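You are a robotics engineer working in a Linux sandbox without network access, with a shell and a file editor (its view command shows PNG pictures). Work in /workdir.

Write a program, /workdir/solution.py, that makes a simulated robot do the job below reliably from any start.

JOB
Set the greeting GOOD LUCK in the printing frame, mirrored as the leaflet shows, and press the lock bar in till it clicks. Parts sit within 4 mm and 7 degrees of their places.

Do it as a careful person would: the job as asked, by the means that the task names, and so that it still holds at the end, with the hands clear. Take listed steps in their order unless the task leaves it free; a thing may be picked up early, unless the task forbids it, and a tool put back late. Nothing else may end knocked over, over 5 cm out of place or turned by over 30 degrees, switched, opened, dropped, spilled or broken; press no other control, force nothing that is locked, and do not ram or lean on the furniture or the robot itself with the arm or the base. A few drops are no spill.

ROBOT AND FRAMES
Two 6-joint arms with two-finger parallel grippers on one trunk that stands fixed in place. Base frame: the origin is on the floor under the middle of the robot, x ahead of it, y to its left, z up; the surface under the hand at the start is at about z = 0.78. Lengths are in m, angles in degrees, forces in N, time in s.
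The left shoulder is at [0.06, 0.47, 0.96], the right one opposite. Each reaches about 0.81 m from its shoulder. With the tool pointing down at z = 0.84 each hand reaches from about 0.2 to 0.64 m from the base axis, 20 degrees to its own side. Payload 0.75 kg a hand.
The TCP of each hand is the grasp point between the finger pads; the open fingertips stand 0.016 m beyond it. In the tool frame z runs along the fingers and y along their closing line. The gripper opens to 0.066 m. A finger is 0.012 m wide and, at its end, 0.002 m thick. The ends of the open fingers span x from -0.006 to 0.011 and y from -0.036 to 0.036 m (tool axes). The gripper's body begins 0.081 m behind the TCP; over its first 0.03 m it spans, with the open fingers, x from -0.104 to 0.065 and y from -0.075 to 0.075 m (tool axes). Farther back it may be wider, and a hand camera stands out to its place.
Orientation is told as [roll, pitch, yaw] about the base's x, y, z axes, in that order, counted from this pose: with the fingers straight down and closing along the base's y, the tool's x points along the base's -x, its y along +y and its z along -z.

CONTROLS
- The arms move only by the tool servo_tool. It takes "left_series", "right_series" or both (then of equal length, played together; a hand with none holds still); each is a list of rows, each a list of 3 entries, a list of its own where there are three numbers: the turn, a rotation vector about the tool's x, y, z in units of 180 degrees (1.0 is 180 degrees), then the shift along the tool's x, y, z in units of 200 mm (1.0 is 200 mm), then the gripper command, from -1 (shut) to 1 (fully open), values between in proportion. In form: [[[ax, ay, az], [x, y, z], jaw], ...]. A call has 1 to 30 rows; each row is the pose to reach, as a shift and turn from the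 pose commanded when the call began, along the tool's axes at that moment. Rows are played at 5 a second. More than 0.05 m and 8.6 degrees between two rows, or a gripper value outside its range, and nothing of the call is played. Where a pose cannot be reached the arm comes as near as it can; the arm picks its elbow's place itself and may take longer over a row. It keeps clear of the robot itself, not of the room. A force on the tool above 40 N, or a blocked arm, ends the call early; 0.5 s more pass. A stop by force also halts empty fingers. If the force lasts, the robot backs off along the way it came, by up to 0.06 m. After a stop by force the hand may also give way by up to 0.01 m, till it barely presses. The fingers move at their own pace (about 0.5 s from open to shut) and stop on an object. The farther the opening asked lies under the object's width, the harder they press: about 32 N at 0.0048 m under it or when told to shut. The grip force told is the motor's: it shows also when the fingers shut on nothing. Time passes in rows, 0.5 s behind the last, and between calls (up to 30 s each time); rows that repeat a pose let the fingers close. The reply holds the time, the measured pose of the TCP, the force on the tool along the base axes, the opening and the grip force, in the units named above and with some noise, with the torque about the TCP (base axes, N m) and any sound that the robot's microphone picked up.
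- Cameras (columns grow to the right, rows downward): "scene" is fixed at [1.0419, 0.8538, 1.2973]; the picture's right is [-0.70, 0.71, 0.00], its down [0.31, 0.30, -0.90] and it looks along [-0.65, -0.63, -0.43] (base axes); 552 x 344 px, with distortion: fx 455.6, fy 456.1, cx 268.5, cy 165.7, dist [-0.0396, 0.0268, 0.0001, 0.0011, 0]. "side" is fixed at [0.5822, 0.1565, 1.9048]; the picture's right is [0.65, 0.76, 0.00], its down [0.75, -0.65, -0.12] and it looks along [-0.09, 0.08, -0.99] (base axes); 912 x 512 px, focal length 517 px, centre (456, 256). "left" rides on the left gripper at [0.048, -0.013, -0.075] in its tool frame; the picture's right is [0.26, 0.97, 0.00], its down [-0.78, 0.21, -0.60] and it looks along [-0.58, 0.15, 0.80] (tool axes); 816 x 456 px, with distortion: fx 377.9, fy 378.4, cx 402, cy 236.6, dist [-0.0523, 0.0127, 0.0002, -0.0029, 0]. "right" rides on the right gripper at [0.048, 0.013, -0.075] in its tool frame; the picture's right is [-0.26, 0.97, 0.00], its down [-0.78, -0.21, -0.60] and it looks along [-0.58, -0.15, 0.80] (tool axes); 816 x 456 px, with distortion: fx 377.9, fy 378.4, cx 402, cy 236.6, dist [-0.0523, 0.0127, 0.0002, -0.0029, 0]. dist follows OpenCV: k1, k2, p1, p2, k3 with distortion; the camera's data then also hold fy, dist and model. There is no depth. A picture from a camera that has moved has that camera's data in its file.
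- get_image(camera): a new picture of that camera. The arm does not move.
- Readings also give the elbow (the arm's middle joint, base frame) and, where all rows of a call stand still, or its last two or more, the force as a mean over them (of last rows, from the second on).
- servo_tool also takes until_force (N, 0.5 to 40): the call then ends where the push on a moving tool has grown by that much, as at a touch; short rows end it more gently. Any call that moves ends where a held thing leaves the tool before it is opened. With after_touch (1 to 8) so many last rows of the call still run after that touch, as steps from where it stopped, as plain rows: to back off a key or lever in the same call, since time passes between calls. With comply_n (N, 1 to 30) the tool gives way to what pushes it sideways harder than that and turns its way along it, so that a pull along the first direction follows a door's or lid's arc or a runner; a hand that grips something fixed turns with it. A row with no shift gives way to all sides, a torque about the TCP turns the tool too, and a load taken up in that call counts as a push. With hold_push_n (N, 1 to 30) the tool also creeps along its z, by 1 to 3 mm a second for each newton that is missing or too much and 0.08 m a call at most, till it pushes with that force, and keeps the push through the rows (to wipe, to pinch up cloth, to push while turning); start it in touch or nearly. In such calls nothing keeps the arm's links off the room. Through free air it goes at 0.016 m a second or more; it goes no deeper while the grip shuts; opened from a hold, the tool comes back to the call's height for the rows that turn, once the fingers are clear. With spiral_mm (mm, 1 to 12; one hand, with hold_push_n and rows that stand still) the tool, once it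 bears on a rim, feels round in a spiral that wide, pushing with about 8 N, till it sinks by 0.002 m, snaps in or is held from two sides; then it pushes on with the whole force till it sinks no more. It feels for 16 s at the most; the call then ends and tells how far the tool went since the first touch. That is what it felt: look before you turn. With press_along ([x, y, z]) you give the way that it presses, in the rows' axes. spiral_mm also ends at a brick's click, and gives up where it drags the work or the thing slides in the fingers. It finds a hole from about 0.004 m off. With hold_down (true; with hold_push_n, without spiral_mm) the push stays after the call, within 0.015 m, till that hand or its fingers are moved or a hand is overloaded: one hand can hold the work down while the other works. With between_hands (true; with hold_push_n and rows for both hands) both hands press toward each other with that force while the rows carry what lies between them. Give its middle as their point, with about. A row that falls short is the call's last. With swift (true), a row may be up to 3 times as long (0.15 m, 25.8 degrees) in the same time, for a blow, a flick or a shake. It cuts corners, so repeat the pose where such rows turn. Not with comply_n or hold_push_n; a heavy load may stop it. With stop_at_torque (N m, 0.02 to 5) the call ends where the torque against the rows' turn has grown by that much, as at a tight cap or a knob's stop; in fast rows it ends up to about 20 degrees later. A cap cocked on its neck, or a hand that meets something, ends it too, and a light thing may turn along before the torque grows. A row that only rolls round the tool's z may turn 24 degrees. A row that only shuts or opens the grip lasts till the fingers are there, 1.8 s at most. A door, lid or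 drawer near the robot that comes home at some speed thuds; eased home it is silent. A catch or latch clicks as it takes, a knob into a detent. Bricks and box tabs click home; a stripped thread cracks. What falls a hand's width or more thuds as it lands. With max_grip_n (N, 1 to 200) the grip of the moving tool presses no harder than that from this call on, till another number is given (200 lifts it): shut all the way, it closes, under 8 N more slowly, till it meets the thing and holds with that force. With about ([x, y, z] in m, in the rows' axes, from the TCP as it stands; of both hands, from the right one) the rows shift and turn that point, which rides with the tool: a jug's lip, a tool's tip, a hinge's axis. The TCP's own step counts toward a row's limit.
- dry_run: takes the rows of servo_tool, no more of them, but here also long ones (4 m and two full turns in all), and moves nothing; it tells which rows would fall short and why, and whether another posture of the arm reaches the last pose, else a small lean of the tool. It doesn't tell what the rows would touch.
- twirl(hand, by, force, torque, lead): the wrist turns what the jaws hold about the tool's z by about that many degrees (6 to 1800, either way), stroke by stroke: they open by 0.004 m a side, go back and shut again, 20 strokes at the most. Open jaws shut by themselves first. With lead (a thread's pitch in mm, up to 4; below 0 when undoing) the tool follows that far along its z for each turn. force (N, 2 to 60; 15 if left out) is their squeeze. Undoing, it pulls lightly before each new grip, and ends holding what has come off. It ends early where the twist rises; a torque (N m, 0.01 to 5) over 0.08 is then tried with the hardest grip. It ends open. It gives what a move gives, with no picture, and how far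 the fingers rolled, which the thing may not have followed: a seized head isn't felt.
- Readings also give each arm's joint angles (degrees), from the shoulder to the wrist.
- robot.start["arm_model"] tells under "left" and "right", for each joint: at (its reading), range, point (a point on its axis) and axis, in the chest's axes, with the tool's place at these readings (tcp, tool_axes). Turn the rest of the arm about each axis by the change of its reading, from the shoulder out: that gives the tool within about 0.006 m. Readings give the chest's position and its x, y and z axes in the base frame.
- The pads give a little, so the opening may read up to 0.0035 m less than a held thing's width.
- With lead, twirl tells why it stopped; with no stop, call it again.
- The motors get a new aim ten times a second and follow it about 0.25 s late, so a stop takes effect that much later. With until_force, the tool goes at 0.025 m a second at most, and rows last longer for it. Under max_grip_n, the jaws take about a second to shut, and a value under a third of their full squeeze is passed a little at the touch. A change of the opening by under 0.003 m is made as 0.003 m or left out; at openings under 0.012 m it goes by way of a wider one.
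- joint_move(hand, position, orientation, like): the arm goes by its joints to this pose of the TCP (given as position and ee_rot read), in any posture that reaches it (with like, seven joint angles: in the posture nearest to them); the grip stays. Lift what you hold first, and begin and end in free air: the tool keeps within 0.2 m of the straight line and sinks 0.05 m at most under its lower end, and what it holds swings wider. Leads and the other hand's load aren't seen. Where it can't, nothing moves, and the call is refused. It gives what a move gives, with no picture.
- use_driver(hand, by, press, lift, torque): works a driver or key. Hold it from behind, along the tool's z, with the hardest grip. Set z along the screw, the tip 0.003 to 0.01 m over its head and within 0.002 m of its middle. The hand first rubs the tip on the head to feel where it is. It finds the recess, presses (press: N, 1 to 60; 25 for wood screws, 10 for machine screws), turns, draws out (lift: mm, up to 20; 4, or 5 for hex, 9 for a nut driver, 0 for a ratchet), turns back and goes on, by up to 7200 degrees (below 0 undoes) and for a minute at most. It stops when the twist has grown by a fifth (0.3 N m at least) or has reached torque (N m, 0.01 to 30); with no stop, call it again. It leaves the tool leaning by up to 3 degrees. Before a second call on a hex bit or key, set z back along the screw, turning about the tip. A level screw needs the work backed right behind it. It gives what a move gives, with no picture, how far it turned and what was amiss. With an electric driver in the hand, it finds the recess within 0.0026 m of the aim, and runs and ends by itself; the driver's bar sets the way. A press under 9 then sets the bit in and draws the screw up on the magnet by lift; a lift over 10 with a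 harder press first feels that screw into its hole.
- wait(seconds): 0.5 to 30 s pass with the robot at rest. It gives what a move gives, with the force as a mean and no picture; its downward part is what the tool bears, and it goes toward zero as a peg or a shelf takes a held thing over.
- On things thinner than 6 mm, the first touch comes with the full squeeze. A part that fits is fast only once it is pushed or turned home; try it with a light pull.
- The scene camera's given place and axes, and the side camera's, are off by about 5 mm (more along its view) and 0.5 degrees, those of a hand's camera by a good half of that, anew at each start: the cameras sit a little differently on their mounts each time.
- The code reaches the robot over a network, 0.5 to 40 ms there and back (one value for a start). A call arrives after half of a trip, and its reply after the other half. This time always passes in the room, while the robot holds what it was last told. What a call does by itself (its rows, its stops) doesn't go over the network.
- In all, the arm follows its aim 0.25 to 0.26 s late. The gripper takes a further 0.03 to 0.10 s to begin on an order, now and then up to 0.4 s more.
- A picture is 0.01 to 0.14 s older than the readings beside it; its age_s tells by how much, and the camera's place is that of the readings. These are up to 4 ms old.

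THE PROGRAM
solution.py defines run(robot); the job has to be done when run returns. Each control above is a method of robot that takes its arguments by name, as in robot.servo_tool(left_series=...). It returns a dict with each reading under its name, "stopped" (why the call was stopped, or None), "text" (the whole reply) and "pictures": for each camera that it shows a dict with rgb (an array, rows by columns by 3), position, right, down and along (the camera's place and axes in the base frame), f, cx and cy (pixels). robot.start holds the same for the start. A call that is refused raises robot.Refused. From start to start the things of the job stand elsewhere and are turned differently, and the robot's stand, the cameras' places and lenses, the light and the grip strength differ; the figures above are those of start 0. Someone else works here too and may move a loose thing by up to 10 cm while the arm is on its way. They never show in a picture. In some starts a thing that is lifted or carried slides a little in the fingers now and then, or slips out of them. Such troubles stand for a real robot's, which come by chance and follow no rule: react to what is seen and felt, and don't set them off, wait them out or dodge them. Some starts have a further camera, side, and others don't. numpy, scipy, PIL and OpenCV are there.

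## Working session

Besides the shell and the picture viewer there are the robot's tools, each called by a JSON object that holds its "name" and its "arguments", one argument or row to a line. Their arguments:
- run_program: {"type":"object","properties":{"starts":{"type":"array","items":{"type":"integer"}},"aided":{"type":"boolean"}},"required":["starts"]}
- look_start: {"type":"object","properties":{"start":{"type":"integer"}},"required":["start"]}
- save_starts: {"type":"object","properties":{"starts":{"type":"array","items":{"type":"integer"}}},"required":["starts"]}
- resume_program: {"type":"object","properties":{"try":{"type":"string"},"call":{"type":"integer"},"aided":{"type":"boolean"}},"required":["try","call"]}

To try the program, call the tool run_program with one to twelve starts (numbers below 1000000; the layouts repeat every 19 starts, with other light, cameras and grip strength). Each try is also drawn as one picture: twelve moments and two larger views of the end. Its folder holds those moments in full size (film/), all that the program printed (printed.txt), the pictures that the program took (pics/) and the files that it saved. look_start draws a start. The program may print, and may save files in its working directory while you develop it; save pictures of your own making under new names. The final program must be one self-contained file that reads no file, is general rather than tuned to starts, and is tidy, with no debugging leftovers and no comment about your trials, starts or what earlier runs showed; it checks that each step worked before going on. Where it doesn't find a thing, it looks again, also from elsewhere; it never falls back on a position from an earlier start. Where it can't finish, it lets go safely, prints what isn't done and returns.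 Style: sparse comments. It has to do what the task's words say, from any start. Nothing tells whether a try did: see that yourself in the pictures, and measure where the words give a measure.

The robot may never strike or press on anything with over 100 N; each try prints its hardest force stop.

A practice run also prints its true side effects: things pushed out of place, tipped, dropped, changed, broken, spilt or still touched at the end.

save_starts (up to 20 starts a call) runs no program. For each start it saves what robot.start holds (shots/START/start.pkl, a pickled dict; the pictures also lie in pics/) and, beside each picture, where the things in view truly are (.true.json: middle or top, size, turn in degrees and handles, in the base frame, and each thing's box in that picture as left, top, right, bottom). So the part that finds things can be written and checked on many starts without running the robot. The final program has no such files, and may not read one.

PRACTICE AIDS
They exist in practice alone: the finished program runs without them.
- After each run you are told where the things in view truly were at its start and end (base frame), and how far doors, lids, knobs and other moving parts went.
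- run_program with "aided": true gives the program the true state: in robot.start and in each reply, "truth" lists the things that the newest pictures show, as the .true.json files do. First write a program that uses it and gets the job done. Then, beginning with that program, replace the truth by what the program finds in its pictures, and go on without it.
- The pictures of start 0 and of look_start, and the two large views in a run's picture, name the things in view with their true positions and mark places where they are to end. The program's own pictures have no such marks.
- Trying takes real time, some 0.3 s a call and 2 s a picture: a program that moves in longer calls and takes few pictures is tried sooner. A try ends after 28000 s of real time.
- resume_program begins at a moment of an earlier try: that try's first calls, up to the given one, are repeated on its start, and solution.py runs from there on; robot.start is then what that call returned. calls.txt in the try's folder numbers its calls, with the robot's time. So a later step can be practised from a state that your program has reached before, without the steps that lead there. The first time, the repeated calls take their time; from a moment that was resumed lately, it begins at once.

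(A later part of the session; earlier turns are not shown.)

```bash
cd /workdir && cat src/3_arm.py
```

```text
# ---------------------------------------------------------------- arms

UPPER_ARM, BEND, FOREARM, WRIST = np.hypot(0.05955, 0.3), np.arctan2(0.05955, 0.3), 0.3, 0.1998
JOINT_LOW = np.array([-110, -70, 24, -100, 14, -168]) * DEG
JOINT_HIGH = np.array([110, 62, 150, 100, 116, 168]) * DEG
FINGERTIPS = pose(place=(2.85 * MM, 0, 16.2 * MM))
FULL_OPENING = 66 * MM
# Hand frame: the tool's axes, between the fingertips. Rows: z, back x, front x, inner y, outer y.
FINGER = np.array([[0, -4.85, 4.85, 0, 2.6], [-37, -18.6, 12.1, 3.84, 19.15],
                   [-55, -25, 16, 5.7, 25.5], [-80, -30, 22, 8, 29]]) * MM
HAND_BALLS = np.array(
    [[x, y, -107, 15] for x in (-12, 8) for y in range(-64, 65, 16)]
    + [[x, y, z, 14] for x, z in ((-91, -129), (-79, -135), (-67, -141)) for y in (-14, 0, 14)]
    + [[-45, 0, -140, 20], [51, -8, -93, 16], [51, 8, -93, 16]]
    + [[0, 0, z, 38] for z in range(-140, -216, -25)]) * MM


def finger_section(z):
    return [np.interp(-z, -FINGER[:, 0], FINGER[:, k]) for k in range(1, 5)]


def finger_points():
    points = []
    for z in -np.r_[0:32:4, 32:81:8] * MM:
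        back, front, inner, outer = finger_section(z)
        front += 10 * MM * (-78 * MM < z < -58 * MM)
        points += [[x, outer, z] for x in np.linspace(back, front, 3 if z > -6 * MM else 5)]
        points += [[back, inner, z], [front, inner, z]]
    return np.array(points)


FINGER_POINTS = finger_points()


def hand_balls(opening):
    points = np.vstack([FINGER_POINTS, FINGER_POINTS * [1, -1, 1], HAND_BALLS[:, :3]])
    radii = np.r_[np.zeros(2 * len(FINGER_POINTS)), HAND_BALLS[:, 3]]
    sides = np.repeat([0.5, -0.5, 0], [len(FINGER_POINTS)] * 2 + [len(HAND_BALLS)])
    return points + np.multiply.outer(opening, np.outer(sides, Y)), radii


def read_pose(position, angles):
    return pose(Rotation.from_euler('xyz', angles, degrees=True).as_matrix() @ DOWN, position)


def gravity_load(q):
    """What the arm's weight asks of each joint, in arbitrary units."""
    upper, fore = q[..., 1] + BEND, q[..., 1] + q[..., 2]
    c, s, c4, s4 = np.cos(fore), np.sin(fore), np.cos(q[..., 3]), np.sin(q[..., 3])
    c5, s5 = np.cos(q[..., 4]), np.sin(q[..., 4])
    tool = s * c5 + c * c4 * s5
    elbow = s + 0.4 * tool
    return np.stack([0 * s, np.sin(upper) + 0.5 * elbow, elbow, -s * s4 * s5,
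                     c * s5 + s * c4 * c5, 0 * s], -1)


class Arm:
    """Kinematics, their calibration, and moves that make up for sag and friction."""

    # Joint offsets, the camera's mount, and the give of the joints under load.
    SPREAD = np.r_[np.array([1.5, 1.5, 2, 2, 2, 4]) * DEG, [3 * MM] * 3, [0.4 * DEG] * 3,
                   np.array([0.01, 0.7, 0.7, 0.5, 0.5, 0.01]) * DEG]
    SAG = np.array([0, 0.98, 0.5, 0.35, 0.22, 0]) * DEG
    DRAG = np.array([0.15, 0.24, 0.33, 0.1, 0.17, 0.17]) * DEG
    DRAG_PER_LOAD = np.array([0, 0.48, 0.08, 0.08, 0, 0]) * DEG

    def __init__(self, robot, name):
        self.robot, self.name = robot, name
        start = robot.start
        self.side = 1 if name == 'left' else -1
        self.shoulder = np.round(np.add(start['chest position'],
                                        start['arm_model'][name]['point'][1]), 3)
        self.read(start)
        picture = start['pictures'][name]
        u, _, v = np.linalg.svd(np.array([picture[k] for k in ('right', 'down', 'along')]).T)
        self.mount = inverse(self.forward(self.q)) @ pose(u @ v, picture['position'])
        self.camera_in_hand = inverse(FINGERTIPS) @ self.mount
        self.calibration = np.zeros(len(self.SPREAD))
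        self.drift = np.eye(4)
        self.command, self.way = None, np.zeros(6)
        self.jaw = FULL_OPENING
        self.load = self.held = None

    def read(self, reply):
        """Takes the joint angles from their own readings and from the tool's together."""
        self.reply, self.opening = reply, reply[self.name + '_width']
        q = np.delete(reply[self.name + '_joint angles'], 2) * DEG * [-self.side, 1, 1, -self.side, 1, -self.side]
        tool = read_pose(reply[self.name + '_position'], reply[self.name + '_ee_rot'])
        weights = np.repeat([0.03 * DEG / (0.07 * MM), 0.6], 3)
        slopes = step_between(self.forward(q), self.forward(q + 1e-5 * np.eye(6))) / 1e-5 * weights
        self.q = q + np.linalg.solve(slopes @ slopes.T + np.eye(6),
                                     slopes @ (step_between(self.forward(q), tool) * weights))

    def elbow(self, q):
        return self.shoulder + UPPER_ARM * (about(Z, q[..., 0]) @ about(Y, q[..., 1] + BEND))[..., 2]

    def forward(self, q):
        fore = about(Z, q[..., 0]) @ about(Y, q[..., 1] + q[..., 2])
        tool = fore @ about(Z, q[..., 3]) @ about(Y, q[..., 4]) @ about(Z, q[..., 5])
        return pose(tool, self.elbow(q) + FOREARM * fore[..., 2] + WRIST * tool[..., 2])

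    def backward(self, tool):
        wrist = origin(tool) - WRIST * tool[..., :3, 2] - self.shoulder
        bend = np.arccos(np.clip((dot(wrist, wrist) - UPPER_ARM ** 2 - FOREARM ** 2)
                                 / (2 * UPPER_ARM * FOREARM), -1, 1))
        lean = (np.arctan2(length(wrist[..., :2]), wrist[..., 2])
                - np.arctan2(FOREARM * np.sin(bend), UPPER_ARM + FOREARM * np.cos(bend)))
        heading = np.arctan2(wrist[..., 1], wrist[..., 0])
        rest = transposed(about(Z, heading) @ about(Y, lean + bend)) @ axes(tool)
        return np.stack([heading, lean - BEND, bend + BEND,
                         np.arctan2(rest[..., 1, 2], rest[..., 0, 2]),
                         np.arccos(np.clip(rest[..., 2, 2], -1, 1)),
                         np.arctan2(rest[..., 2, 1], -rest[..., 2, 0])], -1)

    def camera(self, q, calibration=None):
        c = self.calibration if calibration is None else calibration
        true = q + c[..., :6] + c[..., 12:] * gravity_load(q)
        return self.forward(true) @ nudged(self.mount, c[..., 6:12])

    def hand(self, q=None):
        return self.drift @ self.camera(self.q if q is None else q) @ inverse(self.camera_in_hand)

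    def joints(self, hand):
        c = self.calibration
        tool = self.camera_in_hand @ inverse(nudged(self.mount, c[6:12]))
        q = self.backward(inverse(self.drift) @ hand @ tool) - c[:6]
        return q - c[12:] * gravity_load(q)

    @staticmethod
    def leeway(q):
        return np.minimum(q - JOINT_LOW, JOINT_HIGH - q).min(-1)

    def cargo(self):
        """Points of what the hand holds, in the hand's frame."""
        return apply(self.held, self.load.hull) if self.load else np.zeros((0, 3))

    def room(self, hands, opening, boxes, cargo=np.zeros((0, 3))):
        """The gap between the boxes and the hand, its forearm and what it holds."""
        points, radii = hand_balls(opening)
        if len(cargo):
            points, radii = np.vstack([points, cargo]), np.r_[radii, np.zeros(len(cargo))]
        elbow = self.elbow(self.joints(hands))[:, None]
        wrist = apply(hands, -Z[None] * (WRIST + FINGERTIPS[2, 3]))
        forearm = wrist + np.linspace(0, 1, 9)[:, None] * (elbow - wrist)
        return np.minimum(clearance(apply(hands, points), radii, boxes),
                          clearance(forearm, 0.04, boxes))

    def aim(self, q, way):
        """The command that brings the joints to q when they move the given ways."""
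        load = gravity_load(q)
        return q - self.SAG * load + way * (self.DRAG + self.DRAG_PER_LOAD * np.abs(load))

    def jump(self, q):
        """An absolute move; it also tells what the motors are commanded to."""
        command = self.aim(q, np.zeros(6))
        tool = self.forward(command)
        angles = Rotation.from_matrix(axes(tool) @ DOWN).as_euler('xyz', degrees=True)
        self.read(self.robot.joint_move(hand=self.name, position=origin(tool).tolist(),
                                        orientation=angles.tolist()))
        self.command, self.way = command, np.zeros(6)

    def send(self, commands):
        for first in range(0, len(commands), 30):
            batch = np.array(commands[first:first + 30])
            steps = inverse(self.forward(self.command)) @ self.forward(batch)
            rows = [[(rotvec(axes(step)) / np.pi).tolist(), (origin(step) / 0.2).tolist(),
                     float(np.clip(2 * self.jaw / FULL_OPENING - 1, -1, 1))] for step in steps]
            self.read(self.robot.servo_tool(**{self.name + '_series': rows}))
            self.command = batch[-1]
            if self.reply['stopped']:
                self.command = self.aim(self.q, np.zeros(6))
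                raise Trouble(f"the {self.name} arm was stopped: {self.reply['stopped']}")

    def follow(self, path):
        last, commands = self.q, []
        for q in path:
            moves = np.abs(q - last) > 0.04 * DEG
            last, self.way = np.where(moves, q, last), np.where(moves, np.sign(q - last), self.way)
            commands.append(self.aim(q, self.way))
        self.send(commands + commands[-1:])

    def line(self, *goals, pace=6 * MM):
        """Straight moves that slow down toward their ends."""
        hands = [self.hand()]
        for goal in goals:
            step = step_between(hands[-1], goal)
            rows = max(length(step[:3]) / pace, length(step[3:]) / (3 * DEG), 0.01)
            left = np.r_[np.arange(0.7, rows, 1)[::-1], [0.2] * int(rows > 0.3), 0] / rows
            hands += list(nudged(hands[-1], (1 - left[:, None]) * step))
        self.follow(self.joints(np.array(hands[1:])))

    def settle(self, goal, within=1.3 * MM, tries=3):
        for _ in range(tries):
            self.line(goal)
            if length(step_between(self.hand(), goal) * [1, 1, 0.5, 0.02, 0.02, 0.02]) < within:
                break

    def rise(self, height):
        self.line(shifted(self.hand(), height * Z), pace=10 * MM)

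    def route(self, goal, boxes):
        """Hand poses from here to the goal: as low and straight as the boxes allow."""
        here, q = self.hand(), self.joints(goal)
        share = np.linspace(0, 1, 41)[:, None]
        ramp = np.minimum(1, 5 * np.minimum(share, 1 - share))
        turning = self.hand(self.q + share * (q - self.q))
        straight = pose(axes(turning), origin(here) + share * (origin(goal) - origin(here)))
        best = (-np.inf, None)
        for rise, back in sorted(grid([0, .02, .04, .07, .12, .2], [0, .04, .08, .14]), key=sum):
            for base in (straight, turning):
                hands = shifted(base, ramp * (rise * Z - back * X))
                path = self.joints(hands)
                if (self.leeway(path).min() < min(self.leeway(self.q), 0) - 5 * DEG
                        or np.abs(np.diff(path, axis=0)).max() > 25 * DEG):
                    continue
                gap = self.room(hands, max(self.jaw, self.opening), boxes, self.cargo())
                margin = (gap - (min(gap[0], gap[-1], 12 * MM) - MM) * (1 - ramp[:, 0])
                          - 12 * MM * ramp[:, 0]).min()
                if margin >= 0:
                    return path
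                best = max(best, (gap.min(), path), key=lambda found: found[0])
        if best[0] < min(0, self.room(here[None], self.opening, boxes, self.cargo())[0]) - MM:
            raise Trouble(f'the {self.name} hand has no free way')
        return best[1]

    def travel(self, goal, boxes):
        path = self.route(goal, boxes)
        tools = self.forward(path)
        steps = step_between(tools[:-1], tools[1:])
        pace = 24 * MM if self.load else 30 * MM
        effort = np.r_[0, np.cumsum(np.maximum(length(steps[:, :3]) / pace,
                                               length(steps[:, 3:]) / (6.4 * DEG)) + 1e-6)]
        ease = [0.15, 0.6] if effort[-1] > 1.5 else []
        inner = np.linspace(0.6 * bool(ease), effort[-1] - 0.6 * bool(ease), int(effort[-1]) + 2)
        marks = np.r_[inner, effort[-1] - np.array(ease[:1]), effort[-1]]
        self.follow(np.array([np.interp(marks, effort, joint) for joint in path.T]).T)
        if length(origin(self.hand()) - origin(goal)) > 8 * MM:
            raise Trouble(f'the {self.name} arm fell short')

    def grip(self, opening):
        self.jaw = opening
        self.send([self.command])

    def viewpoint(self, spot, eye, boxes, roll):
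        """A hand pose that shows the spot beside the fingers, from near the eye."""
        distance = length(eye - spot)
        slopes = grid(*[np.arange(-1.2, 1.3, 0.15)] * 2)
        toward = unit(np.c_[slopes, np.ones(len(slopes))])
        toward = toward[np.argsort(-toward @ (eye - spot))[:120]]
        level = turn(unit(np.cross(Z, toward)) * np.arccos(toward[:, 2:])) @ DOWN
        turns = level[:, None] @ about(Z, np.arange(0, 360, 15) * DEG) @ about(X, (-14 if self.load else -6) * DEG)
        cameras = pose(turns, (spot + distance * toward)[:, None]).reshape(-1, 4, 4)
        hands = cameras @ inverse(self.camera_in_hand)
        q = self.joints(hands)
        cost = (length(origin(cameras) - eye) / distance * 5 + 0.3 * np.abs(q - self.q)[:, :5].sum(1)
                + 0.5 * np.abs(q[:, 5] - roll))
        order = [k for k in np.argsort(cost) if self.leeway(q[k]) > 4 * DEG]
        for first in range(0, len(order), 60):
            batch = hands[order[first:first + 60]]
            free = self.room(batch, FULL_OPENING, boxes, self.cargo()) > 20 * MM
            if free.any():
                return batch[free.argmax()]
        return None
```

```bash
cd /workdir && cat src/4_vision.py
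```

```text
# ---------------------------------------------------------------- measuring in pictures

def sample(image, pixels, method=cv2.INTER_LINEAR):
    pixels = pixels.astype(np.float32)
    return cv2.remap(image, pixels[..., 0], pixels[..., 1], method, borderMode=cv2.BORDER_REPLICATE)


class View:
    """A picture of a hand camera, and where that camera was."""

    def __init__(self, arm, picture):
        self.arm, self.q, self.opening = arm, arm.q, arm.opening
        self.image = picture['rgb'].astype(np.float32) / 255
        self.focus = np.array([picture['f'], picture.get('fy', picture['f'])])
        self.centre = np.array([picture['cx'], picture['cy']])
        self.distortion = np.array(picture.get('dist', np.zeros(5)), float)
        self.at, self.expected = arm.hand() @ arm.camera_in_hand, arm.camera(arm.q)
        self.doubt = np.repeat([MM, 0.2 * DEG], 3)
        tone = cv2.blur(np.sqrt(self.image + 0.01), (3, 1))
        self.grain = max(np.median(length(tone[2::8] - tone[:-2:8])), 0.005)
        self.edge_maps = None
        self.mask_hand()

    def mask_hand(self, cargo=()):
        hidden = np.zeros(self.image.shape[:2], np.uint8)
        wedge = [[x, y, z] for z, back, front, *ys in FINGER for x in (back, front) for y in ys]
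        knuckle = [[x * MM, y * MM, z * MM] for x, z in arc(17, -68, 11, 11, -70, 110) for y in (6, 29)]
        parts = [(points + Y * self.opening / 2) * [1, side, 1] for points in (wedge, knuckle) for side in (-1, 1)]
        for points in parts + [cargo] * bool(len(cargo)):
            local = apply(inverse(self.arm.camera_in_hand), points)
            local = ((local + local[:, None]) / 2).reshape(-1, 3)
            cv2.fillConvexPoly(hidden, cv2.convexHull(self.pixels(local).astype(np.int32)), 1)
        self.free = 1 - cv2.dilate(hidden, np.ones((7, 7)))
        self.free[:4] = self.free[-4:] = self.free[:, :4] = self.free[:, -4:] = 0

    def pixels(self, local):
        flat = local[..., :2] / np.maximum(local[..., 2:], MM)
        x, y = flat[..., 0], flat[..., 1]
        k1, k2, p1, p2, k3 = self.distortion
        r = np.minimum(x * x + y * y, 2)
        bend = 1 + r * (k1 + r * (k2 + r * k3))
        tight = r < 2
        return np.stack([x * bend + tight * (2 * p1 * x * y + p2 * (r + 2 * x * x)),
                         y * bend + tight * (2 * p2 * x * y + p1 * (r + 2 * y * y))], -1) * self.focus + self.centre

    def local(self, points):
        return (points - origin(self.at)) @ axes(self.at)

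    def project(self, points):
        return self.pixels(self.local(points))

    def shows(self, pixels):
        height, width = self.free.shape
        return self.free[np.clip(pixels[..., 1], 0, height - 1).astype(int),
                         np.clip(pixels[..., 0], 0, width - 1).astype(int)] > 0

    def rays(self, pixels):
        flat = cv2.undistortPoints(((pixels - self.centre) / self.focus)[:, None], AXES, self.distortion)[:, 0]
        return np.c_[flat, np.ones(len(flat))]

    def hidden(self, points, bodies, own=None):
        result = np.zeros(len(points), bool)
        eye, middle = origin(self.at), points.mean(0)
        sight = unit(middle - eye)
        for body in bodies:
            if (length(np.cross(body.centre - eye, sight))
                    > length(body.half) + length(points - middle).max() + 10 * MM):
                continue
            grow = 0.4 * MM if body is not own and body.name not in ('board', 'frame') else -0.3 * MM
            for at, half in body.boxes():
                start, way = (points - origin(at)) @ axes(at), (eye - points) @ axes(at) + 1e-12
                low, high = (-half - grow - start) / way, (half + grow - start) / way
                leaves = np.maximum(low, high).min(1)
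                result |= (leaves > np.minimum(low, high).max(1)) & (leaves > 0.005)
        return result

    def edges(self, body, others):
        """The body's edge points in sight: their numbers, pixels and normals in the picture."""
        shape, turned = body.shape, axes(body.at).T
        own = shape.points * body.stretch
        points = apply(body.at, own)
        slant = dot(shape.normals, unit((origin(self.at) - body.centre) @ turned.T - own)[:, None])
        facing, pixels = slant > 0, self.project(points)
        seen = np.flatnonzero(np.where(shape.ridges, facing.any(1), (slant > [0.4, 0]).all(1)) & self.shows(pixels))
        if len(seen):
            seen = seen[~self.hidden(points[seen], {body, *others}, body)]
        points, pixels = points[seen], pixels[seen]
        along = self.project(points + 0.1 * MM * shape.directions[seen] @ turned) - pixels
        normals = unit(along)[:, ::-1] * [-1, 1]
        spans = shape.spans[seen] @ turned
        widths = np.abs(dot(self.project(points[:, None] + spans) - pixels[:, None], normals[:, None]))
        clear = ((~facing[seen] | (widths > 3.5) | ~spans.any(-1)).all(1)
                 & (length(along) * self.local(points)[:, 2] > 0.025 * MM * self.focus[0]))
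        return seen[clear], pixels[clear], normals[clear]

    def profiles(self, pixels, normals, reach):
        """Offsets across the edges, with the contrast there as seen and in linear light."""
        steps = np.arange(-reach - 2, reach + 2.1, 0.5)
        line = pixels[:, None] + steps[:, None] * normals[:, None]
        along = (normals[:, ::-1] * [1, -1])[:, None]
        colours = sum(sample(self.image, line + k * along, cv2.INTER_CUBIC) for k in (-1.2, 0, 1.2)).clip(0) / 3
        tone, light = np.sqrt(colours + 0.01), colours ** 2.2
        return ((steps[3:] + steps[:-3]) / 2, length(tone[:, 3:] - tone[:, :-3]) / self.grain,
                length(light[:, 3:] - light[:, :-3]))

    def find_edges(self, pixels, normals, reach):
        """The offset of the likeliest edge near each point, and how clear it is (0 to 1)."""
        offsets, contrast, light = self.profiles(pixels, normals, reach)
        inner = contrast[:, 2:-2]
        peaks = (inner >= contrast[:, 1:-3]) & (inner > contrast[:, 3:-1])
        score = peaks * np.minimum(inner, 10 + 0.1 * inner) * np.exp(-(offsets[2:-2] / reach) ** 2)
        rows, best = np.arange(len(pixels)), score.argmax(1) + 2
        clear = np.clip((contrast[rows, best] - 1.8) / 4, 0, 1) * (score.max(1) > 0)
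        best += np.argmax([light[rows, best + k] for k in (-1, 0, 1)], 0) - 1
        a, b, c = (light[rows, best + k] for k in (-1, 0, 1))
        return offsets[best] + np.clip(0.25 * (a - c) / np.minimum(a - 2 * b + c, -1e-9), -0.5, 0.5), clear

    def slopes(self, points, normals):
        """How far a pixel moves along its normal when its point moves."""
        local = self.local(points)
        return (np.c_[normals, -dot(normals, local[:, :2]) / local[:, 2]]
                * self.focus[0] / local[:, 2:] @ axes(self.at).T)


def levers(slopes, points, centre):
    return np.c_[slopes, np.cross(points - centre, slopes)]


class Fit:
    """One least-squares step for the poses of views and bodies, and for the arms' calibration."""

    def __init__(self, views, bodies=(), arms=()):
        self.views, self.bodies, self.arms = views, bodies, arms
        things = [*views, *bodies, *arms]
        sizes = [6] * len(views) + [9] * len(bodies) + [len(Arm.SPREAD)] * len(arms)
        self.columns = dict(zip(things, np.split(np.arange(sum(sizes)), np.cumsum(sizes))))
        self.matrix, self.pull = np.zeros((sum(sizes),) * 2), np.zeros(sum(sizes))

    def add(self, errors, weights, *terms):
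        terms = [(self.columns[thing][:slope.shape[1]], slope) for thing, slope in terms if thing in self.columns]
        if terms:
            columns, slopes = (np.hstack(part) for part in zip(*terms))
            self.matrix[np.ix_(columns, columns)] += slopes.T @ (slopes * weights[:, None])
            self.pull[columns] += slopes.T @ (weights * errors)

    def solve(self):
        for view in self.views:
            if view.arm in self.arms:
                model = view.arm.camera(view.q)
                tweaks = view.arm.calibration + 1e-5 * np.eye(len(Arm.SPREAD))
                slopes = step_between(model, view.arm.camera(view.q, tweaks)).T / 1e-5
                self.add(step_between(view.at, model), np.repeat([0.25 * MM, 0.05 * DEG], 3) ** -2,
                         (view, np.eye(6)), (view.arm, -slopes))
            else:
                self.add(step_between(view.at, view.expected), view.doubt ** -2, (view, np.eye(6)))
        for body in self.bodies:
            doubt = np.r_[body.doubt, [0.06 if body.name == 'block' else 1e-5] * 3]
            slopes, lever = block_diag(body.doubt_axes.T, body.doubt_axes.T, AXES), np.eye(6)
            if body.carrier:
                lever[:3] = levers(AXES, body.centre, body.carrier.centre)
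            self.add(slopes @ np.r_[step_between(body.at, body.expected), 1 - body.stretch], doubt ** -2,
                     (body, slopes), (body.carrier, -slopes[:, :6] @ lever))
        for arm in self.arms:
            self.add(-arm.calibration, Arm.SPREAD ** -2, (arm, np.eye(len(Arm.SPREAD))))
        step = np.linalg.solve(self.matrix, self.pull)
        for thing in [*self.views, *self.bodies]:
            thing.at = nudged(thing.at, step[self.columns[thing]])
        for body in self.bodies:
            body.stretch = body.stretch + step[self.columns[body][6:]]
        for arm in self.arms:
            arm.calibration = arm.calibration + step[self.columns[arm]]


def match_features(views):
    """Pairs of views with the rays along which both see the same spots."""
    sift, found = cv2.SIFT_create(700, contrastThreshold=0.02), []
    for view in views:
        grey = np.sqrt(view.image.mean(2))
        points, codes = sift.detectAndCompute((grey * 255).astype(np.uint8), cv2.erode(view.free, np.ones((13, 13))))
        if len(points) > 10:
            found.append((view, view.rays(np.array([point.pt for point in points]) - 0.25),
                          np.sqrt(codes / codes.sum(1, keepdims=True))))
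    pairs = []
    for (a, rays_a, codes_a), (b, rays_b, codes_b) in itertools.combinations(found, 2):
        distance = 2 - 2 * codes_a @ codes_b.T
        best, two = distance.argmin(1), np.partition(distance, 1, axis=1)
        good = (two[:, 0] < 0.65 * two[:, 1]) & (distance.argmin(0)[best] == np.arange(len(best)))
        if good.sum() >= 5:
            pairs.append((a, b, rays_a[good], rays_b[best[good]]))
    return pairs


def add_features(fit, pairs, slack):
    """Rays to one spot meet, and mostly near the table's top."""
    for a, b, *rays in pairs:
        rays = [ray @ axes(view.at).T for view, ray in zip((a, b), rays)]
        leans = [ray / np.minimum(ray[:, 2:], -0.1) for ray in rays]
        hits = [origin(view.at) + lean * (TABLE_HEIGHT + 6 * MM - view.at[2, 3]) for view, lean in zip((a, b), leans)]
        parallax, apart = leans[0] - leans[1], hits[1] - hits[0]
        ways = [np.cross(Z, unit(parallax)), unit(parallax)]
        doubts = [slack, np.hypot(slack, 15 * MM * length(parallax))]
        errors = [dot(apart, way) for way in ways]
        trust = (1 + (errors[0] / doubts[0]) ** 2 + (errors[1] / doubts[1]) ** 2) ** -2
        for way, error, share in zip(ways, errors, (0.2, 0.2 * (slack > 3 * MM))):
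            slopes = [levers(way - Z * dot(way, lean)[:, None], hit, origin(view.at))
                      for view, lean, hit in zip((a, b), leans, hits)]
            fit.add(error, share * trust / slack ** 2, (a, slopes[0]), (b, -slopes[1]))


def calibrate(views, pairs):
    arms = list(dict.fromkeys(view.arm for view in views))
    for slack in np.repeat([60, 30, 15, 8, 4, 2, 1, 0.5], 3) * MM:
        fit = Fit(views, arms=arms)
        add_features(fit, pairs, slack)
        fit.solve()


def refine(views, bodies, others=(), reaches=(5, 3, 2), cameras=False, arms=(), pairs=()):
    """Moves the bodies, and the cameras if asked, till the bodies' edges lie on the pictures'."""
    everything = {*bodies, *others}
    for reach in reaches:
        matches = []
        for view, body in itertools.product(views, bodies):
            seen, pixels, normals = view.edges(body, everything)
            if len(seen):
                offsets, clear = view.find_edges(pixels, normals, reach)
                matches.append((view, body, seen, pixels + offsets[:, None] * normals, normals, clear))
        for slack in (reach / 2, reach / 3):
            fit = Fit(views if cameras else [], bodies, arms)
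            add_features(fit, pairs, 0.5 * MM)
            for view, body, seen, found, normals, clear in matches:
                own = body.shape.points[seen]
                points = apply(body.at, own * body.stretch)
                errors, slopes = dot(found - view.project(points), normals), view.slopes(points, normals)
                fit.add(errors, clear / (1 + (errors / slack) ** 2) ** 2,
                        (view, -levers(slopes, points, origin(view.at))),
                        (body, np.c_[levers(slopes, points, body.centre), slopes @ axes(body.at) * own]))
            fit.solve()


def support(views, body, others):
    """The share of the body's edge points in sight that lie on an edge, and their number."""
    hits = [[]]
    for view in views:
        seen, pixels, normals = view.edges(body, others)
        if len(seen):
            offsets, clear = view.find_edges(pixels, normals, 2)
            hits.append(np.minimum(3 * clear, 1) * (np.abs(offsets) < 1))
    hits = np.concatenate(hits)
    return hits.sum() / max(len(hits), 1), len(hits)


def best_step(views, bodies, others, steps, centre):
    """Which of the steps, about the centre, best brings the bodies onto edges; short ones are preferred."""
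    score = -3 * length(steps / (np.abs(steps).max(0) + 1e-9)) ** 2
    for view, body in itertools.product(views, bodies):
        seen, pixels, normals = view.edges(body, {*bodies, *others})
        if len(seen):
            points = apply(body.at, body.shape.points[seen] * body.stretch)
            moves = levers(view.slopes(points, normals), points, centre) @ steps.T
            offsets, contrast, _ = view.profiles(pixels, normals, min(np.ceil(np.abs(moves).max()), 40))
            ridge = contrast >= cv2.dilate(contrast, np.ones((1, 5)))
            gain = cv2.dilate((ridge * np.clip((contrast - 1.8) / 6, 0, 1)).astype(np.float32), np.ones((1, 5)))
            gain = cv2.GaussianBlur(gain, (9, 1), 2)
            index = np.clip(np.round((moves - offsets[0]) * 2), 0, len(offsets) - 1).astype(int)
            score = score + np.take_along_axis(gain, index, 1).sum(0)
    return steps[score.argmax()]


def find_fingers(arm, views):
    """Measures where the camera sits relative to the fingertips, from their outline."""
    view = copy.copy(views[0])
    view.image = np.median([other.image for other in views], 0)
    view.free = np.ones_like(view.free)
    view.at = view.expected = arm.camera_in_hand
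    view.doubt = np.repeat([3 * MM, 0.3 * DEG], 3)
    fingers = Body('fingers', np.eye(4), FIXED)
    fingers.shape = shape = Shape(Z)
    opening = np.mean([other.opening for other in views])
    for side in (-1, 1):
        def corner(z, x, y):
            section = finger_section(z * MM)
            return np.array([section[x], side * (section[y] + opening / 2), z * MM])
        for start, end in (((0, 1, 3), (-22, 1, 3)), ((0, 0, 2), (-37, 0, 2)), ((0, 0, 2), (0, 1, 2))):
            shape.line(corner(*start), corner(*end), (-Z, -Z), spacing=1.5 * MM)
    shape.solids.append((Z, 0 * Z))
    shape.done()
    for reach in (6, 2):
        steps = grid(*[np.linspace(-reach, reach, 13) * MM] * 3, [0], [0], [0])
        view.at = shifted(view.at, -best_step([view], [fingers], [], steps, 0 * Z)[:3])
    refine([view], [fingers], [], (6, 4, 3, 2, 2), cameras=True)
    if support([view], fingers, [])[0] > 0.7:
        arm.camera_in_hand = view.at
        for other in views:
            other.mask_hand()
        return True
    return False
```

```bash
cd /workdir && cat src/5_find.py
```

```text
# ---------------------------------------------------------------- finding things

class Chart:
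    """The table seen from above, put together from several views."""

    def __init__(self, views, middle, size, cell):
        self.views, self.cell = views, cell
        self.shape = tuple(np.ceil(np.array(size) / cell / 8).astype(int) * 8)
        self.corner = np.array(middle[:2]) - (np.array(self.shape) - 1) * cell / 2
        self.places = self.corner + cell * np.moveaxis(np.indices(self.shape), 0, -1)

    def flatten(self, view, image, height):
        coarse = self.corner + self.cell * (8 * np.moveaxis(np.indices(np.array(self.shape) // 8 + 2), 0, -1) - 4.5)
        pixels = view.project(np.dstack([coarse, np.full(coarse.shape[:2], height)])).astype(np.float32)
        pixels = cv2.resize(pixels, None, fx=8, fy=8)[8:-8, 8:-8]
        return cv2.remap(image, pixels, None, cv2.INTER_LINEAR)

    def colours(self, height):
        """The logarithms of red, green and blue, as the median over the views."""
        layers = np.array([self.flatten(view, np.dstack([view.image, view.free]).astype(np.float32), height)
                           for view in self.views])
        seen = layers[..., 3:] > 0.99
        ranked = np.sort(np.where(seen, layers[..., :3], 1), axis=0)
        return np.log(np.take_along_axis(ranked, np.maximum(seen.sum(0) - 1, 0)[None] // 2, 0)[0] + 0.03)

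    def relief(self, floor):
        """How surely something stands above the board's height, and the height of its top."""
        details, heights = [], floor + np.arange(0, 60, 2.5) * MM
        for view in self.views:
            tone = cv2.GaussianBlur(np.log(view.image + 0.03), (0, 0), 1)
            tone -= cv2.blur(tone, (15, 15))
            tone /= np.sqrt(cv2.blur(dot(tone, tone), (9, 9)) + 0.04 ** 2)[..., None]
            details.append(np.dstack([tone, np.ones_like(tone[..., 0])])
                           * cv2.erode(view.free, np.ones((9, 9)))[..., None])
        agreement = []
        for height in heights:
            total = squares = 0
            for view, detail in zip(self.views, details):
                layer = self.flatten(view, detail, height)
                total, squares = total + layer, squares + layer * layer
            pairs = total * total - squares
            agreement.append(cv2.GaussianBlur(pairs[..., :3].sum(2) / np.maximum(pairs[..., 3], 4),
                                              (0, 0), 5 * MM / self.cell))
        low, high = np.split(np.array(agreement), [6])
        return high.max(0) - low[:5].max(0), heights[6 + high.argmax(0)]

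    def covered(self, bodies, margin):
        mask = np.zeros(self.shape, np.uint8)
        for body in bodies:
            for at, half in body.boxes():
                corners = (apply(at, grid(*[(-1, 1)] * 3) * (half + margin))[:, :2] - self.corner) / self.cell
                cv2.fillConvexPoly(mask, cv2.convexHull(np.round(corners[:, ::-1]).astype(np.int32)), 1)
        return mask > 0

    def peaks(self, score, count, apart):
        score, found = score.copy(), []
        for _ in range(count):
            cell = np.unravel_index(score.argmax(), self.shape)
            found.append(cell)
            score[length(self.places - self.places[cell]) < apart] = -np.inf
        return found

    def rectangles(self, score, size, rim, count, hollow=0, yaws=np.arange(0, 180, 3) * DEG):
        """Places and yaws of rectangles that score higher than the rim around them."""
        reach = int((length(np.array(size[:2])) / 2 + rim) / self.cell)
        offsets = self.cell * (np.moveaxis(np.indices((2 * reach + 1,) * 2), 0, -1) - reach)
        results = []
        for yaw in yaws:
            outside = (np.abs(offsets @ about(Z, yaw)[:2, :2]) - np.array(size[:2]) / 2).max(-1)
            inside = (outside < 0) & (outside > -(hollow or 1))
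            around = ~inside & (outside < rim)
            results.append(cv2.filter2D(score.astype(np.float32), -1, inside / inside.sum() - around / around.sum()))
        results = np.array(results)
        return [(self.places[cell], yaws[results[:, cell[0], cell[1]].argmax()])
                for cell in self.peaks(results.max(0), count, 25 * MM)]


def nearest_views(views, point, count=7):
    showing = [view for view in views if view.shows(view.project(point))]
    return sorted(showing, key=lambda view: length(origin(view.at) - point))[:count]


def edge_maps(view):
    """For eight directions, how near each pixel is to an edge across that direction."""
    if view.edge_maps is None:
        tone = cv2.GaussianBlur(np.sqrt(view.image + 0.01), (0, 0), 1)
        across, down = (cv2.Sobel(tone, -1, *order) / (5 * view.grain) for order in ((1, 0), (0, 1)))
        xx, xy, yy = dot(across, across), dot(across, down), dot(down, down)
        maps = []
        for angle in np.arange(8) * np.pi / 8:
            swing = (xx - yy) / 2 * np.cos(2 * angle) + xy * np.sin(2 * angle)
            power = np.sqrt(np.abs((xx + yy) / 2 + swing)) - np.sqrt(np.abs((xx + yy) / 2 - swing))
            power = cv2.GaussianBlur(np.sqrt(np.clip((power - 0.5) / 5, 0, 1)), (0, 0), 1.2)
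            maps.append(np.round((power - 0.3) * 100) * view.free)
        view.edge_maps = np.array(maps, np.int8)
    return view.edge_maps


def search(views, name, centre, turns, spread, others, tries=2):
    """The best fitting body of that name among the turns and nearby places, and its support."""
    shape = SHAPES[name]
    some = np.linspace(0, len(shape.points) - 1, 48 if name == 'block' else 110).astype(int)
    points, directions = (part[some] @ transposed(turns) for part in (shape.points, shape.directions))
    shifts = grid(*[np.linspace(-far, far, 1 + 2 * round(far / (2 * MM))) for far in spread])
    score = np.zeros((len(turns), len(shifts)))
    views = nearest_views(views, centre)
    for view in views:
        eye = (origin(view.at) - centre) @ turns
        facing = dot(shape.normals[some], (eye[:, None] - shape.points[some])[:, :, None]) > 0
        seen = np.where(shape.ridges[some], facing.any(-1), facing.all(-1))
        pixels = view.project(centre + points)
        along = view.project(centre + points + directions * MM) - pixels
        bins = np.round(np.arctan2(along[..., 0], -along[..., 1]) * 8 / np.pi).astype(int) % 8
        maps = edge_maps(view)
        strides = np.array([1, maps.shape[2]])
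        seen &= ((pixels >= 0) & (pixels < maps.shape[:0:-1])).all(-1)
        index = (bins * maps[0].size + np.round(pixels).astype(int) @ strides - 2 * maps.size * ~seen).astype(np.int32)
        moves = np.round(view.project(centre + shifts) - view.project(centre)).astype(np.int32) @ strides
        score += maps.take(index[:, None] + moves[:, None].astype(np.int32), mode='clip').sum(-1, dtype=np.int32)
    best = (None, 0)
    for _ in range(tries if views else 0):
        k, shift = np.unravel_index(score.argmax(), score.shape)
        score[length(rotvec(turns @ turns[k].T)) < 13 * DEG] = -np.inf
        body = Body(name, pose(turns[k], centre + shifts[shift]))
        refine(views, [body], others, (4, 3, 2, 2))
        share, count = support(views, body, others)
        best = max(best, (body, share * (count > 40)), key=lambda found: found[1])
    return best


def paint(views, body, points):
    """The logarithm of the colour that most views see at these points of a body."""
    colours = [[np.zeros(3)]]
    for view in nearest_views(views, body.centre):
        pixels = view.project(apply(body.at, points))
        colours.append(sample(view.image, pixels[None])[0][view.shows(pixels)])
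    return np.log(np.median(np.vstack(colours), 0) + 0.03)


def letter_patterns():
    """Every letter in four turns, each also slightly askew, at 2 px a millimetre."""
    names, patterns = [], []
    for letter, quarter, skew in itertools.product(LETTERS, range(4), (-8, 0, 8)):
        warp = cv2.getRotationMatrix2D((139.5, 139.5), -90 * quarter - skew, 1)
        image = cv2.warpAffine(draw_letter(letter).astype(np.float32), warp, (280, 280))
        image = cv2.resize(cv2.GaussianBlur(image, (0, 0), 6), (56, 56), interpolation=cv2.INTER_AREA)
        names.append((letter, (90 * quarter + skew) * DEG))
        patterns.append(image[6:-6, 6:-6].ravel() - image[6:-6, 6:-6].mean())
    return names, np.array(patterns)


PATTERN_NAMES, PATTERNS = letter_patterns()
FACES = np.array([AXES, about(X, np.pi / 2), about(X, -np.pi / 2), about(Y, np.pi / 2), about(Y, -np.pi / 2),
                  about(X, np.pi)])


def read_face(views, body, face, others):
    """How well a letter matches one face of a block, that letter and the block's pose; None if unseen."""
    plane = body.at @ pose(face, face[:, 2] * (np.abs(face[:, 2]) @ body.half + RELIEF * (0.8 - (body.name == 'block') / 2)))
    points = apply(plane, np.c_[grid(*[(np.arange(56) - 27.5) * MM / 2] * 2)[:, ::-1], np.zeros(56 * 56)])
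    total = weight = 0
    for view in views:
        sight = origin(view.at) - origin(plane)
        slant, pixels = unit(sight) @ plane[:3, 2], view.project(points)
        if slant > 0.3 and view.shows(pixels).mean() > 0.97 and not view.hidden(origin(plane)[None], others)[0]:
            colours = sample(view.image, pixels.reshape(56, 56, 2))
            share = slant ** 4 / length(sight) ** 2
            total = total + share * np.log((colours[..., 2] + 0.03) / (colours[..., 0] + 0.03))
            weight += share
    if not weight:
        return None
    windows = np.lib.stride_tricks.sliding_window_view(total / weight, (44, 44)).reshape(169, -1)
    windows = windows - windows.mean(1, keepdims=True)
    match = windows @ unit(PATTERNS).T / np.maximum(length(windows), 0.12 * 44)[:, None]
    place, best = np.unravel_index(match.argmax(), match.shape)
    letter, angle = PATTERN_NAMES[best]
    shift = np.r_[(place % 13 - 6) * MM / 2, (place // 13 - 6) * MM / 2, -BLOCK_HEIGHT / 2 - 0.8 * RELIEF]
    return match.max(), letter, plane @ pose(about(Z, angle), shift)


def read_block(views, body, others):
    """The block as a letter if one of its faces shows one, else as it was."""
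    others = [other for other in others if other is not body]
    readings = [read_face(views, body, face, others) for face in FACES]
    for match, letter, at in sorted(filter(None, readings), key=lambda reading: -reading[0])[:2]:
        for _ in range(2 if match > 0.55 else 0):
            block = Body(letter, at)
            near = nearest_views(views, block.centre)
            refine(near, [block], others, (4, 3, 2, 2))
            match, letter, at = read_face(views, block, AXES, others) or (0, letter, at)
            if (match > 0.75 and letter == block.name and support(near, block, others)[0] > 0.55
                    and abs(at[:3, 1] @ block.at[:3, 1]) > 0.9):
                return block
    return body


def turn_to_letter(views, block, others):
    """Points the z of an unread block at the face from which something dark stands out."""
    scores, spots = [], grid(np.linspace(-0.8, 0.8, 9), np.linspace(-0.85, 0.85, 9), [1])
    views = nearest_views(views, block.centre, 5)
    for face in FACES:
        darks = []
        for view, out in itertools.product(views, (-MM, 0.3 * MM, 1.6 * MM)):
            points = apply(block.at, spots @ face.T * block.half + face[:, 2] * (out + 0.6 * MM))
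            pixels = view.project(points)
            seen = view.shows(pixels) & ~view.hidden(points + block.at[:3, :3] @ face[:, 2] * (1.3 * MM - out),
                                                     {block, *others})
            red, _, blue = np.log(sample(view.image, pixels[None])[0][seen] + 0.03).T
            darks.append(np.sort(blue - 2 * red)[-5:].mean() if seen.sum() >= 5 else np.nan)
        darks = np.reshape(darks, (-1, 3))
        darks = np.nanmax(darks[~np.isnan(darks).all(1)], 1)
        scores.append(np.median(darks) if len(darks) else np.nan)
    return np.array(scores)


def leaning(angles, directions):
    return np.array([AXES] + [turn(angle * DEG * about(Z, way * DEG)[:, 0])
                              for angle in angles for way in range(0, 360, 360 // directions)])


def find_board(views):
    chart = Chart(views, (0.42, 0), (0.6, 1.1), 3 * MM)
    colours = chart.colours(TABLE_HEIGHT + BOARD[2])
    green = np.clip(colours[..., 1] - colours[..., 0], -0.1, 0.25)
    (place, yaw), = chart.rectangles(green, BOARD, 20 * MM, 1, yaws=np.arange(-30, 30, 1.5) * DEG)
    board = Body('board', pose(about(Z, yaw), np.r_[place, TABLE_HEIGHT + BOARD[2] / 2]),
                 np.r_[10 * MM, 10 * MM, 2 * MM, 0.02 * DEG, 0.02 * DEG, 3 * DEG])
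    refine(views, [board], reaches=(8, 5, 3, 2))
    return board if support(views, board, [])[0] > 0.5 else None


def find_leaflet(views, board):
    """The white sheet that stands beyond the board's left end."""
    steps = grid(np.arange(-150, -40, 3) * MM, np.arange(255, 360, 3) * MM, np.arange(-9, 10, 1.5) * DEG)
    poses = pose(about(Z, steps[:, 2]) @ about(Y, -LEAFLET_SLOPE),
                 board.centre + np.c_[steps[:, :2], np.full(len(steps), 2 * MM - BOARD[2] / 2)])
    along = np.linspace(5, 150, 14)[:, None] * MM
    points, inward = np.vstack([1.6 * along * X, along * Y]), np.repeat([Y, X], len(along), 0) * 3 * MM
    score = np.zeros(len(poses))
    for view in views:
        inside, outside = (view.project(apply(poses, points + side * inward)) for side in (1, -1))
        blue = np.log(cv2.blur(view.image[..., 2], (3, 3)) + 0.03)
        score += (np.clip(sample(blue, inside) - sample(blue, outside), -0.2, 0.2)
                  * view.shows(inside) * view.shows(outside)).sum(1)
    leaflet = Body('leaflet', poses[score.argmax()], np.r_[4 * MM, 4 * MM, MM, 0.1 * DEG, 0.3 * DEG, 2 * DEG])
    refine(views, [leaflet], reaches=(6, 4, 3, 2))
    share, count = support(views, leaflet, [])
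    return leaflet if share > 0.6 and count > 30 else None


def find_frame(chart, raised, tops, others):
    for place, yaw in chart.rectangles(np.clip(raised, 0, 0.4), FRAME + 6 * MM, 10 * MM, 2, hollow=18 * MM):
        ring = (np.abs(length(chart.places - place) - 55 * MM) < 15 * MM) & (raised > 0.1)
        if ring.sum() > 100:
            turns = leaning((5, 10), 8)[:, None] @ about(Z, yaw + np.arange(-2, 3, 2) * DEG)
            frame, share = search(chart.views, 'frame', np.r_[place, np.median(tops[ring]) - POCKET[2]],
                                  turns.reshape(-1, 3, 3), [4 * MM] * 3, others, 1)
            if share > 0.3:
                stripe = np.outer(np.arange(-30, 31, 5), X) * MM + [0, 49 * MM, POCKET[2]]
                sides = [Body('frame', frame.at @ pose(about(Z, k * np.pi / 2))) for k in range(4)]
                frame = max(sides, key=lambda side: paint(chart.views, side, stripe) @ [1, -1, 0])
                near = nearest_views(chart.views, frame.centre)
                refine(near, [frame], others, (6, 4, 3, 2))
                if support(near, frame, others)[0] > 0.55:
                    return frame
    return None


def find_bar(name, chart, colours, raised, floor, others):
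    taken = chart.covered([other for other in others if other.name != 'board'], 3 * MM)
    if name == 'spacer':
        cue, rolls = np.clip(colours[..., 0] - colours[..., 1], 0.1, 0.6), np.arange(-30, 31, 15)
    else:
        cue, rolls = colours.min(2) + np.minimum(colours[..., 2] - colours[..., 0], 0), np.arange(-105, 106, 15)
    found = (None, 0.5)
    for score in (cue, np.clip(raised, 0, 0.4)):
        score = np.where(taken, np.median(score), score)
        for place, yaw in chart.rectangles(score, (90 * MM, 14 * MM), 12 * MM, 3):
            angles = grid(rolls, np.arange(-15, 16, 5), np.arange(-2, 3, 2) + yaw / DEG)
            bar, share = search(chart.views, name, np.r_[place, floor + 14 * MM],
                                Rotation.from_euler('xyz', angles, degrees=True).as_matrix(),
                                [6 * MM, 6 * MM, 10 * MM], others)
            if share > found[1] and has_its_colour(chart.views, bar):
                found = (bar, share)
            if found[1] > 0.7:
                return found[0]
    return found[0]


def has_its_colour(views, body):
    along = np.outer(np.linspace(-1, 1, 9), X)
    if body.name == 'lock':
        knob = paint(views, body, along * 10 * MM + Z * 13 * MM)
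        ends = paint(views, body, along[[0, 1, -2, -1]] * 40 * MM)
        return knob[0] - knob[2] > ends[0] - ends[2] + 0.25 and ends[0] - ends[2] < 0.3
    red, green, blue = paint(views, body, along * 0.8 * body.half)
    return red - green > 0.12 if body.name == 'spacer' else red - blue > 0.1


def find_block(views, centre, others):
    best = (None, 0.45)
    flat = about(Z, np.arange(0, 90, 7.5) * DEG)
    for turns in (flat, (leaning((15, 30), 12)[1:, None] @ flat).reshape(-1, 3, 3)):
        block, share = search(views, 'block', centre, turns, [8 * MM, 8 * MM, 6 * MM], others)
        if share > 0.25:
            letter = read_block(views, block, others)
            if letter is not block:
                return letter
            if share > best[1] and has_its_colour(views, block):
                best = (block, share)
    return best[0]


def find_things(views, middle, size, known, wanted):
    """The wanted frame and bars, and all blocks, that stand in this area and are not known."""
    floor = next(body for body in known if body.name == 'board').centre[2] - BOARD[2] / 2
    chart, found = Chart(views, middle, size, 1.5 * MM), []
    raised, tops = chart.relief(floor)
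    colours = chart.colours(floor + 22 * MM)
    for name in ('frame', 'spacer', 'lock'):
        if name in wanted:
            body = (find_frame(chart, raised, tops, known + found) if name == 'frame'
                    else find_bar(name, chart, colours, raised, floor, known + found))
            found += [body] if body else []
    wooden = cv2.dilate(cv2.blur(colours[..., 0] - colours[..., 2], (9, 9)), np.ones((5, 5))) > 0.1
    for cell in chart.peaks(raised * wooden * ~chart.covered(
            [body for body in known + found if body.name != 'board'], 5 * MM), 22, 20 * MM):
        things = [body for body in known + found if body.name != 'board']
        if raised[cell] > 0.05 and not chart.covered(things, 4 * MM)[cell]:
            block = find_block(views, np.r_[chart.places[cell], tops[cell] - 12 * MM], known + found)
            if block and block.centre[2] > floor + 7 * MM and all(
                    box_distance(block.centre, *box) > 6 * MM for body in things for box in body.boxes()):
                found.append(block)
    return found
```

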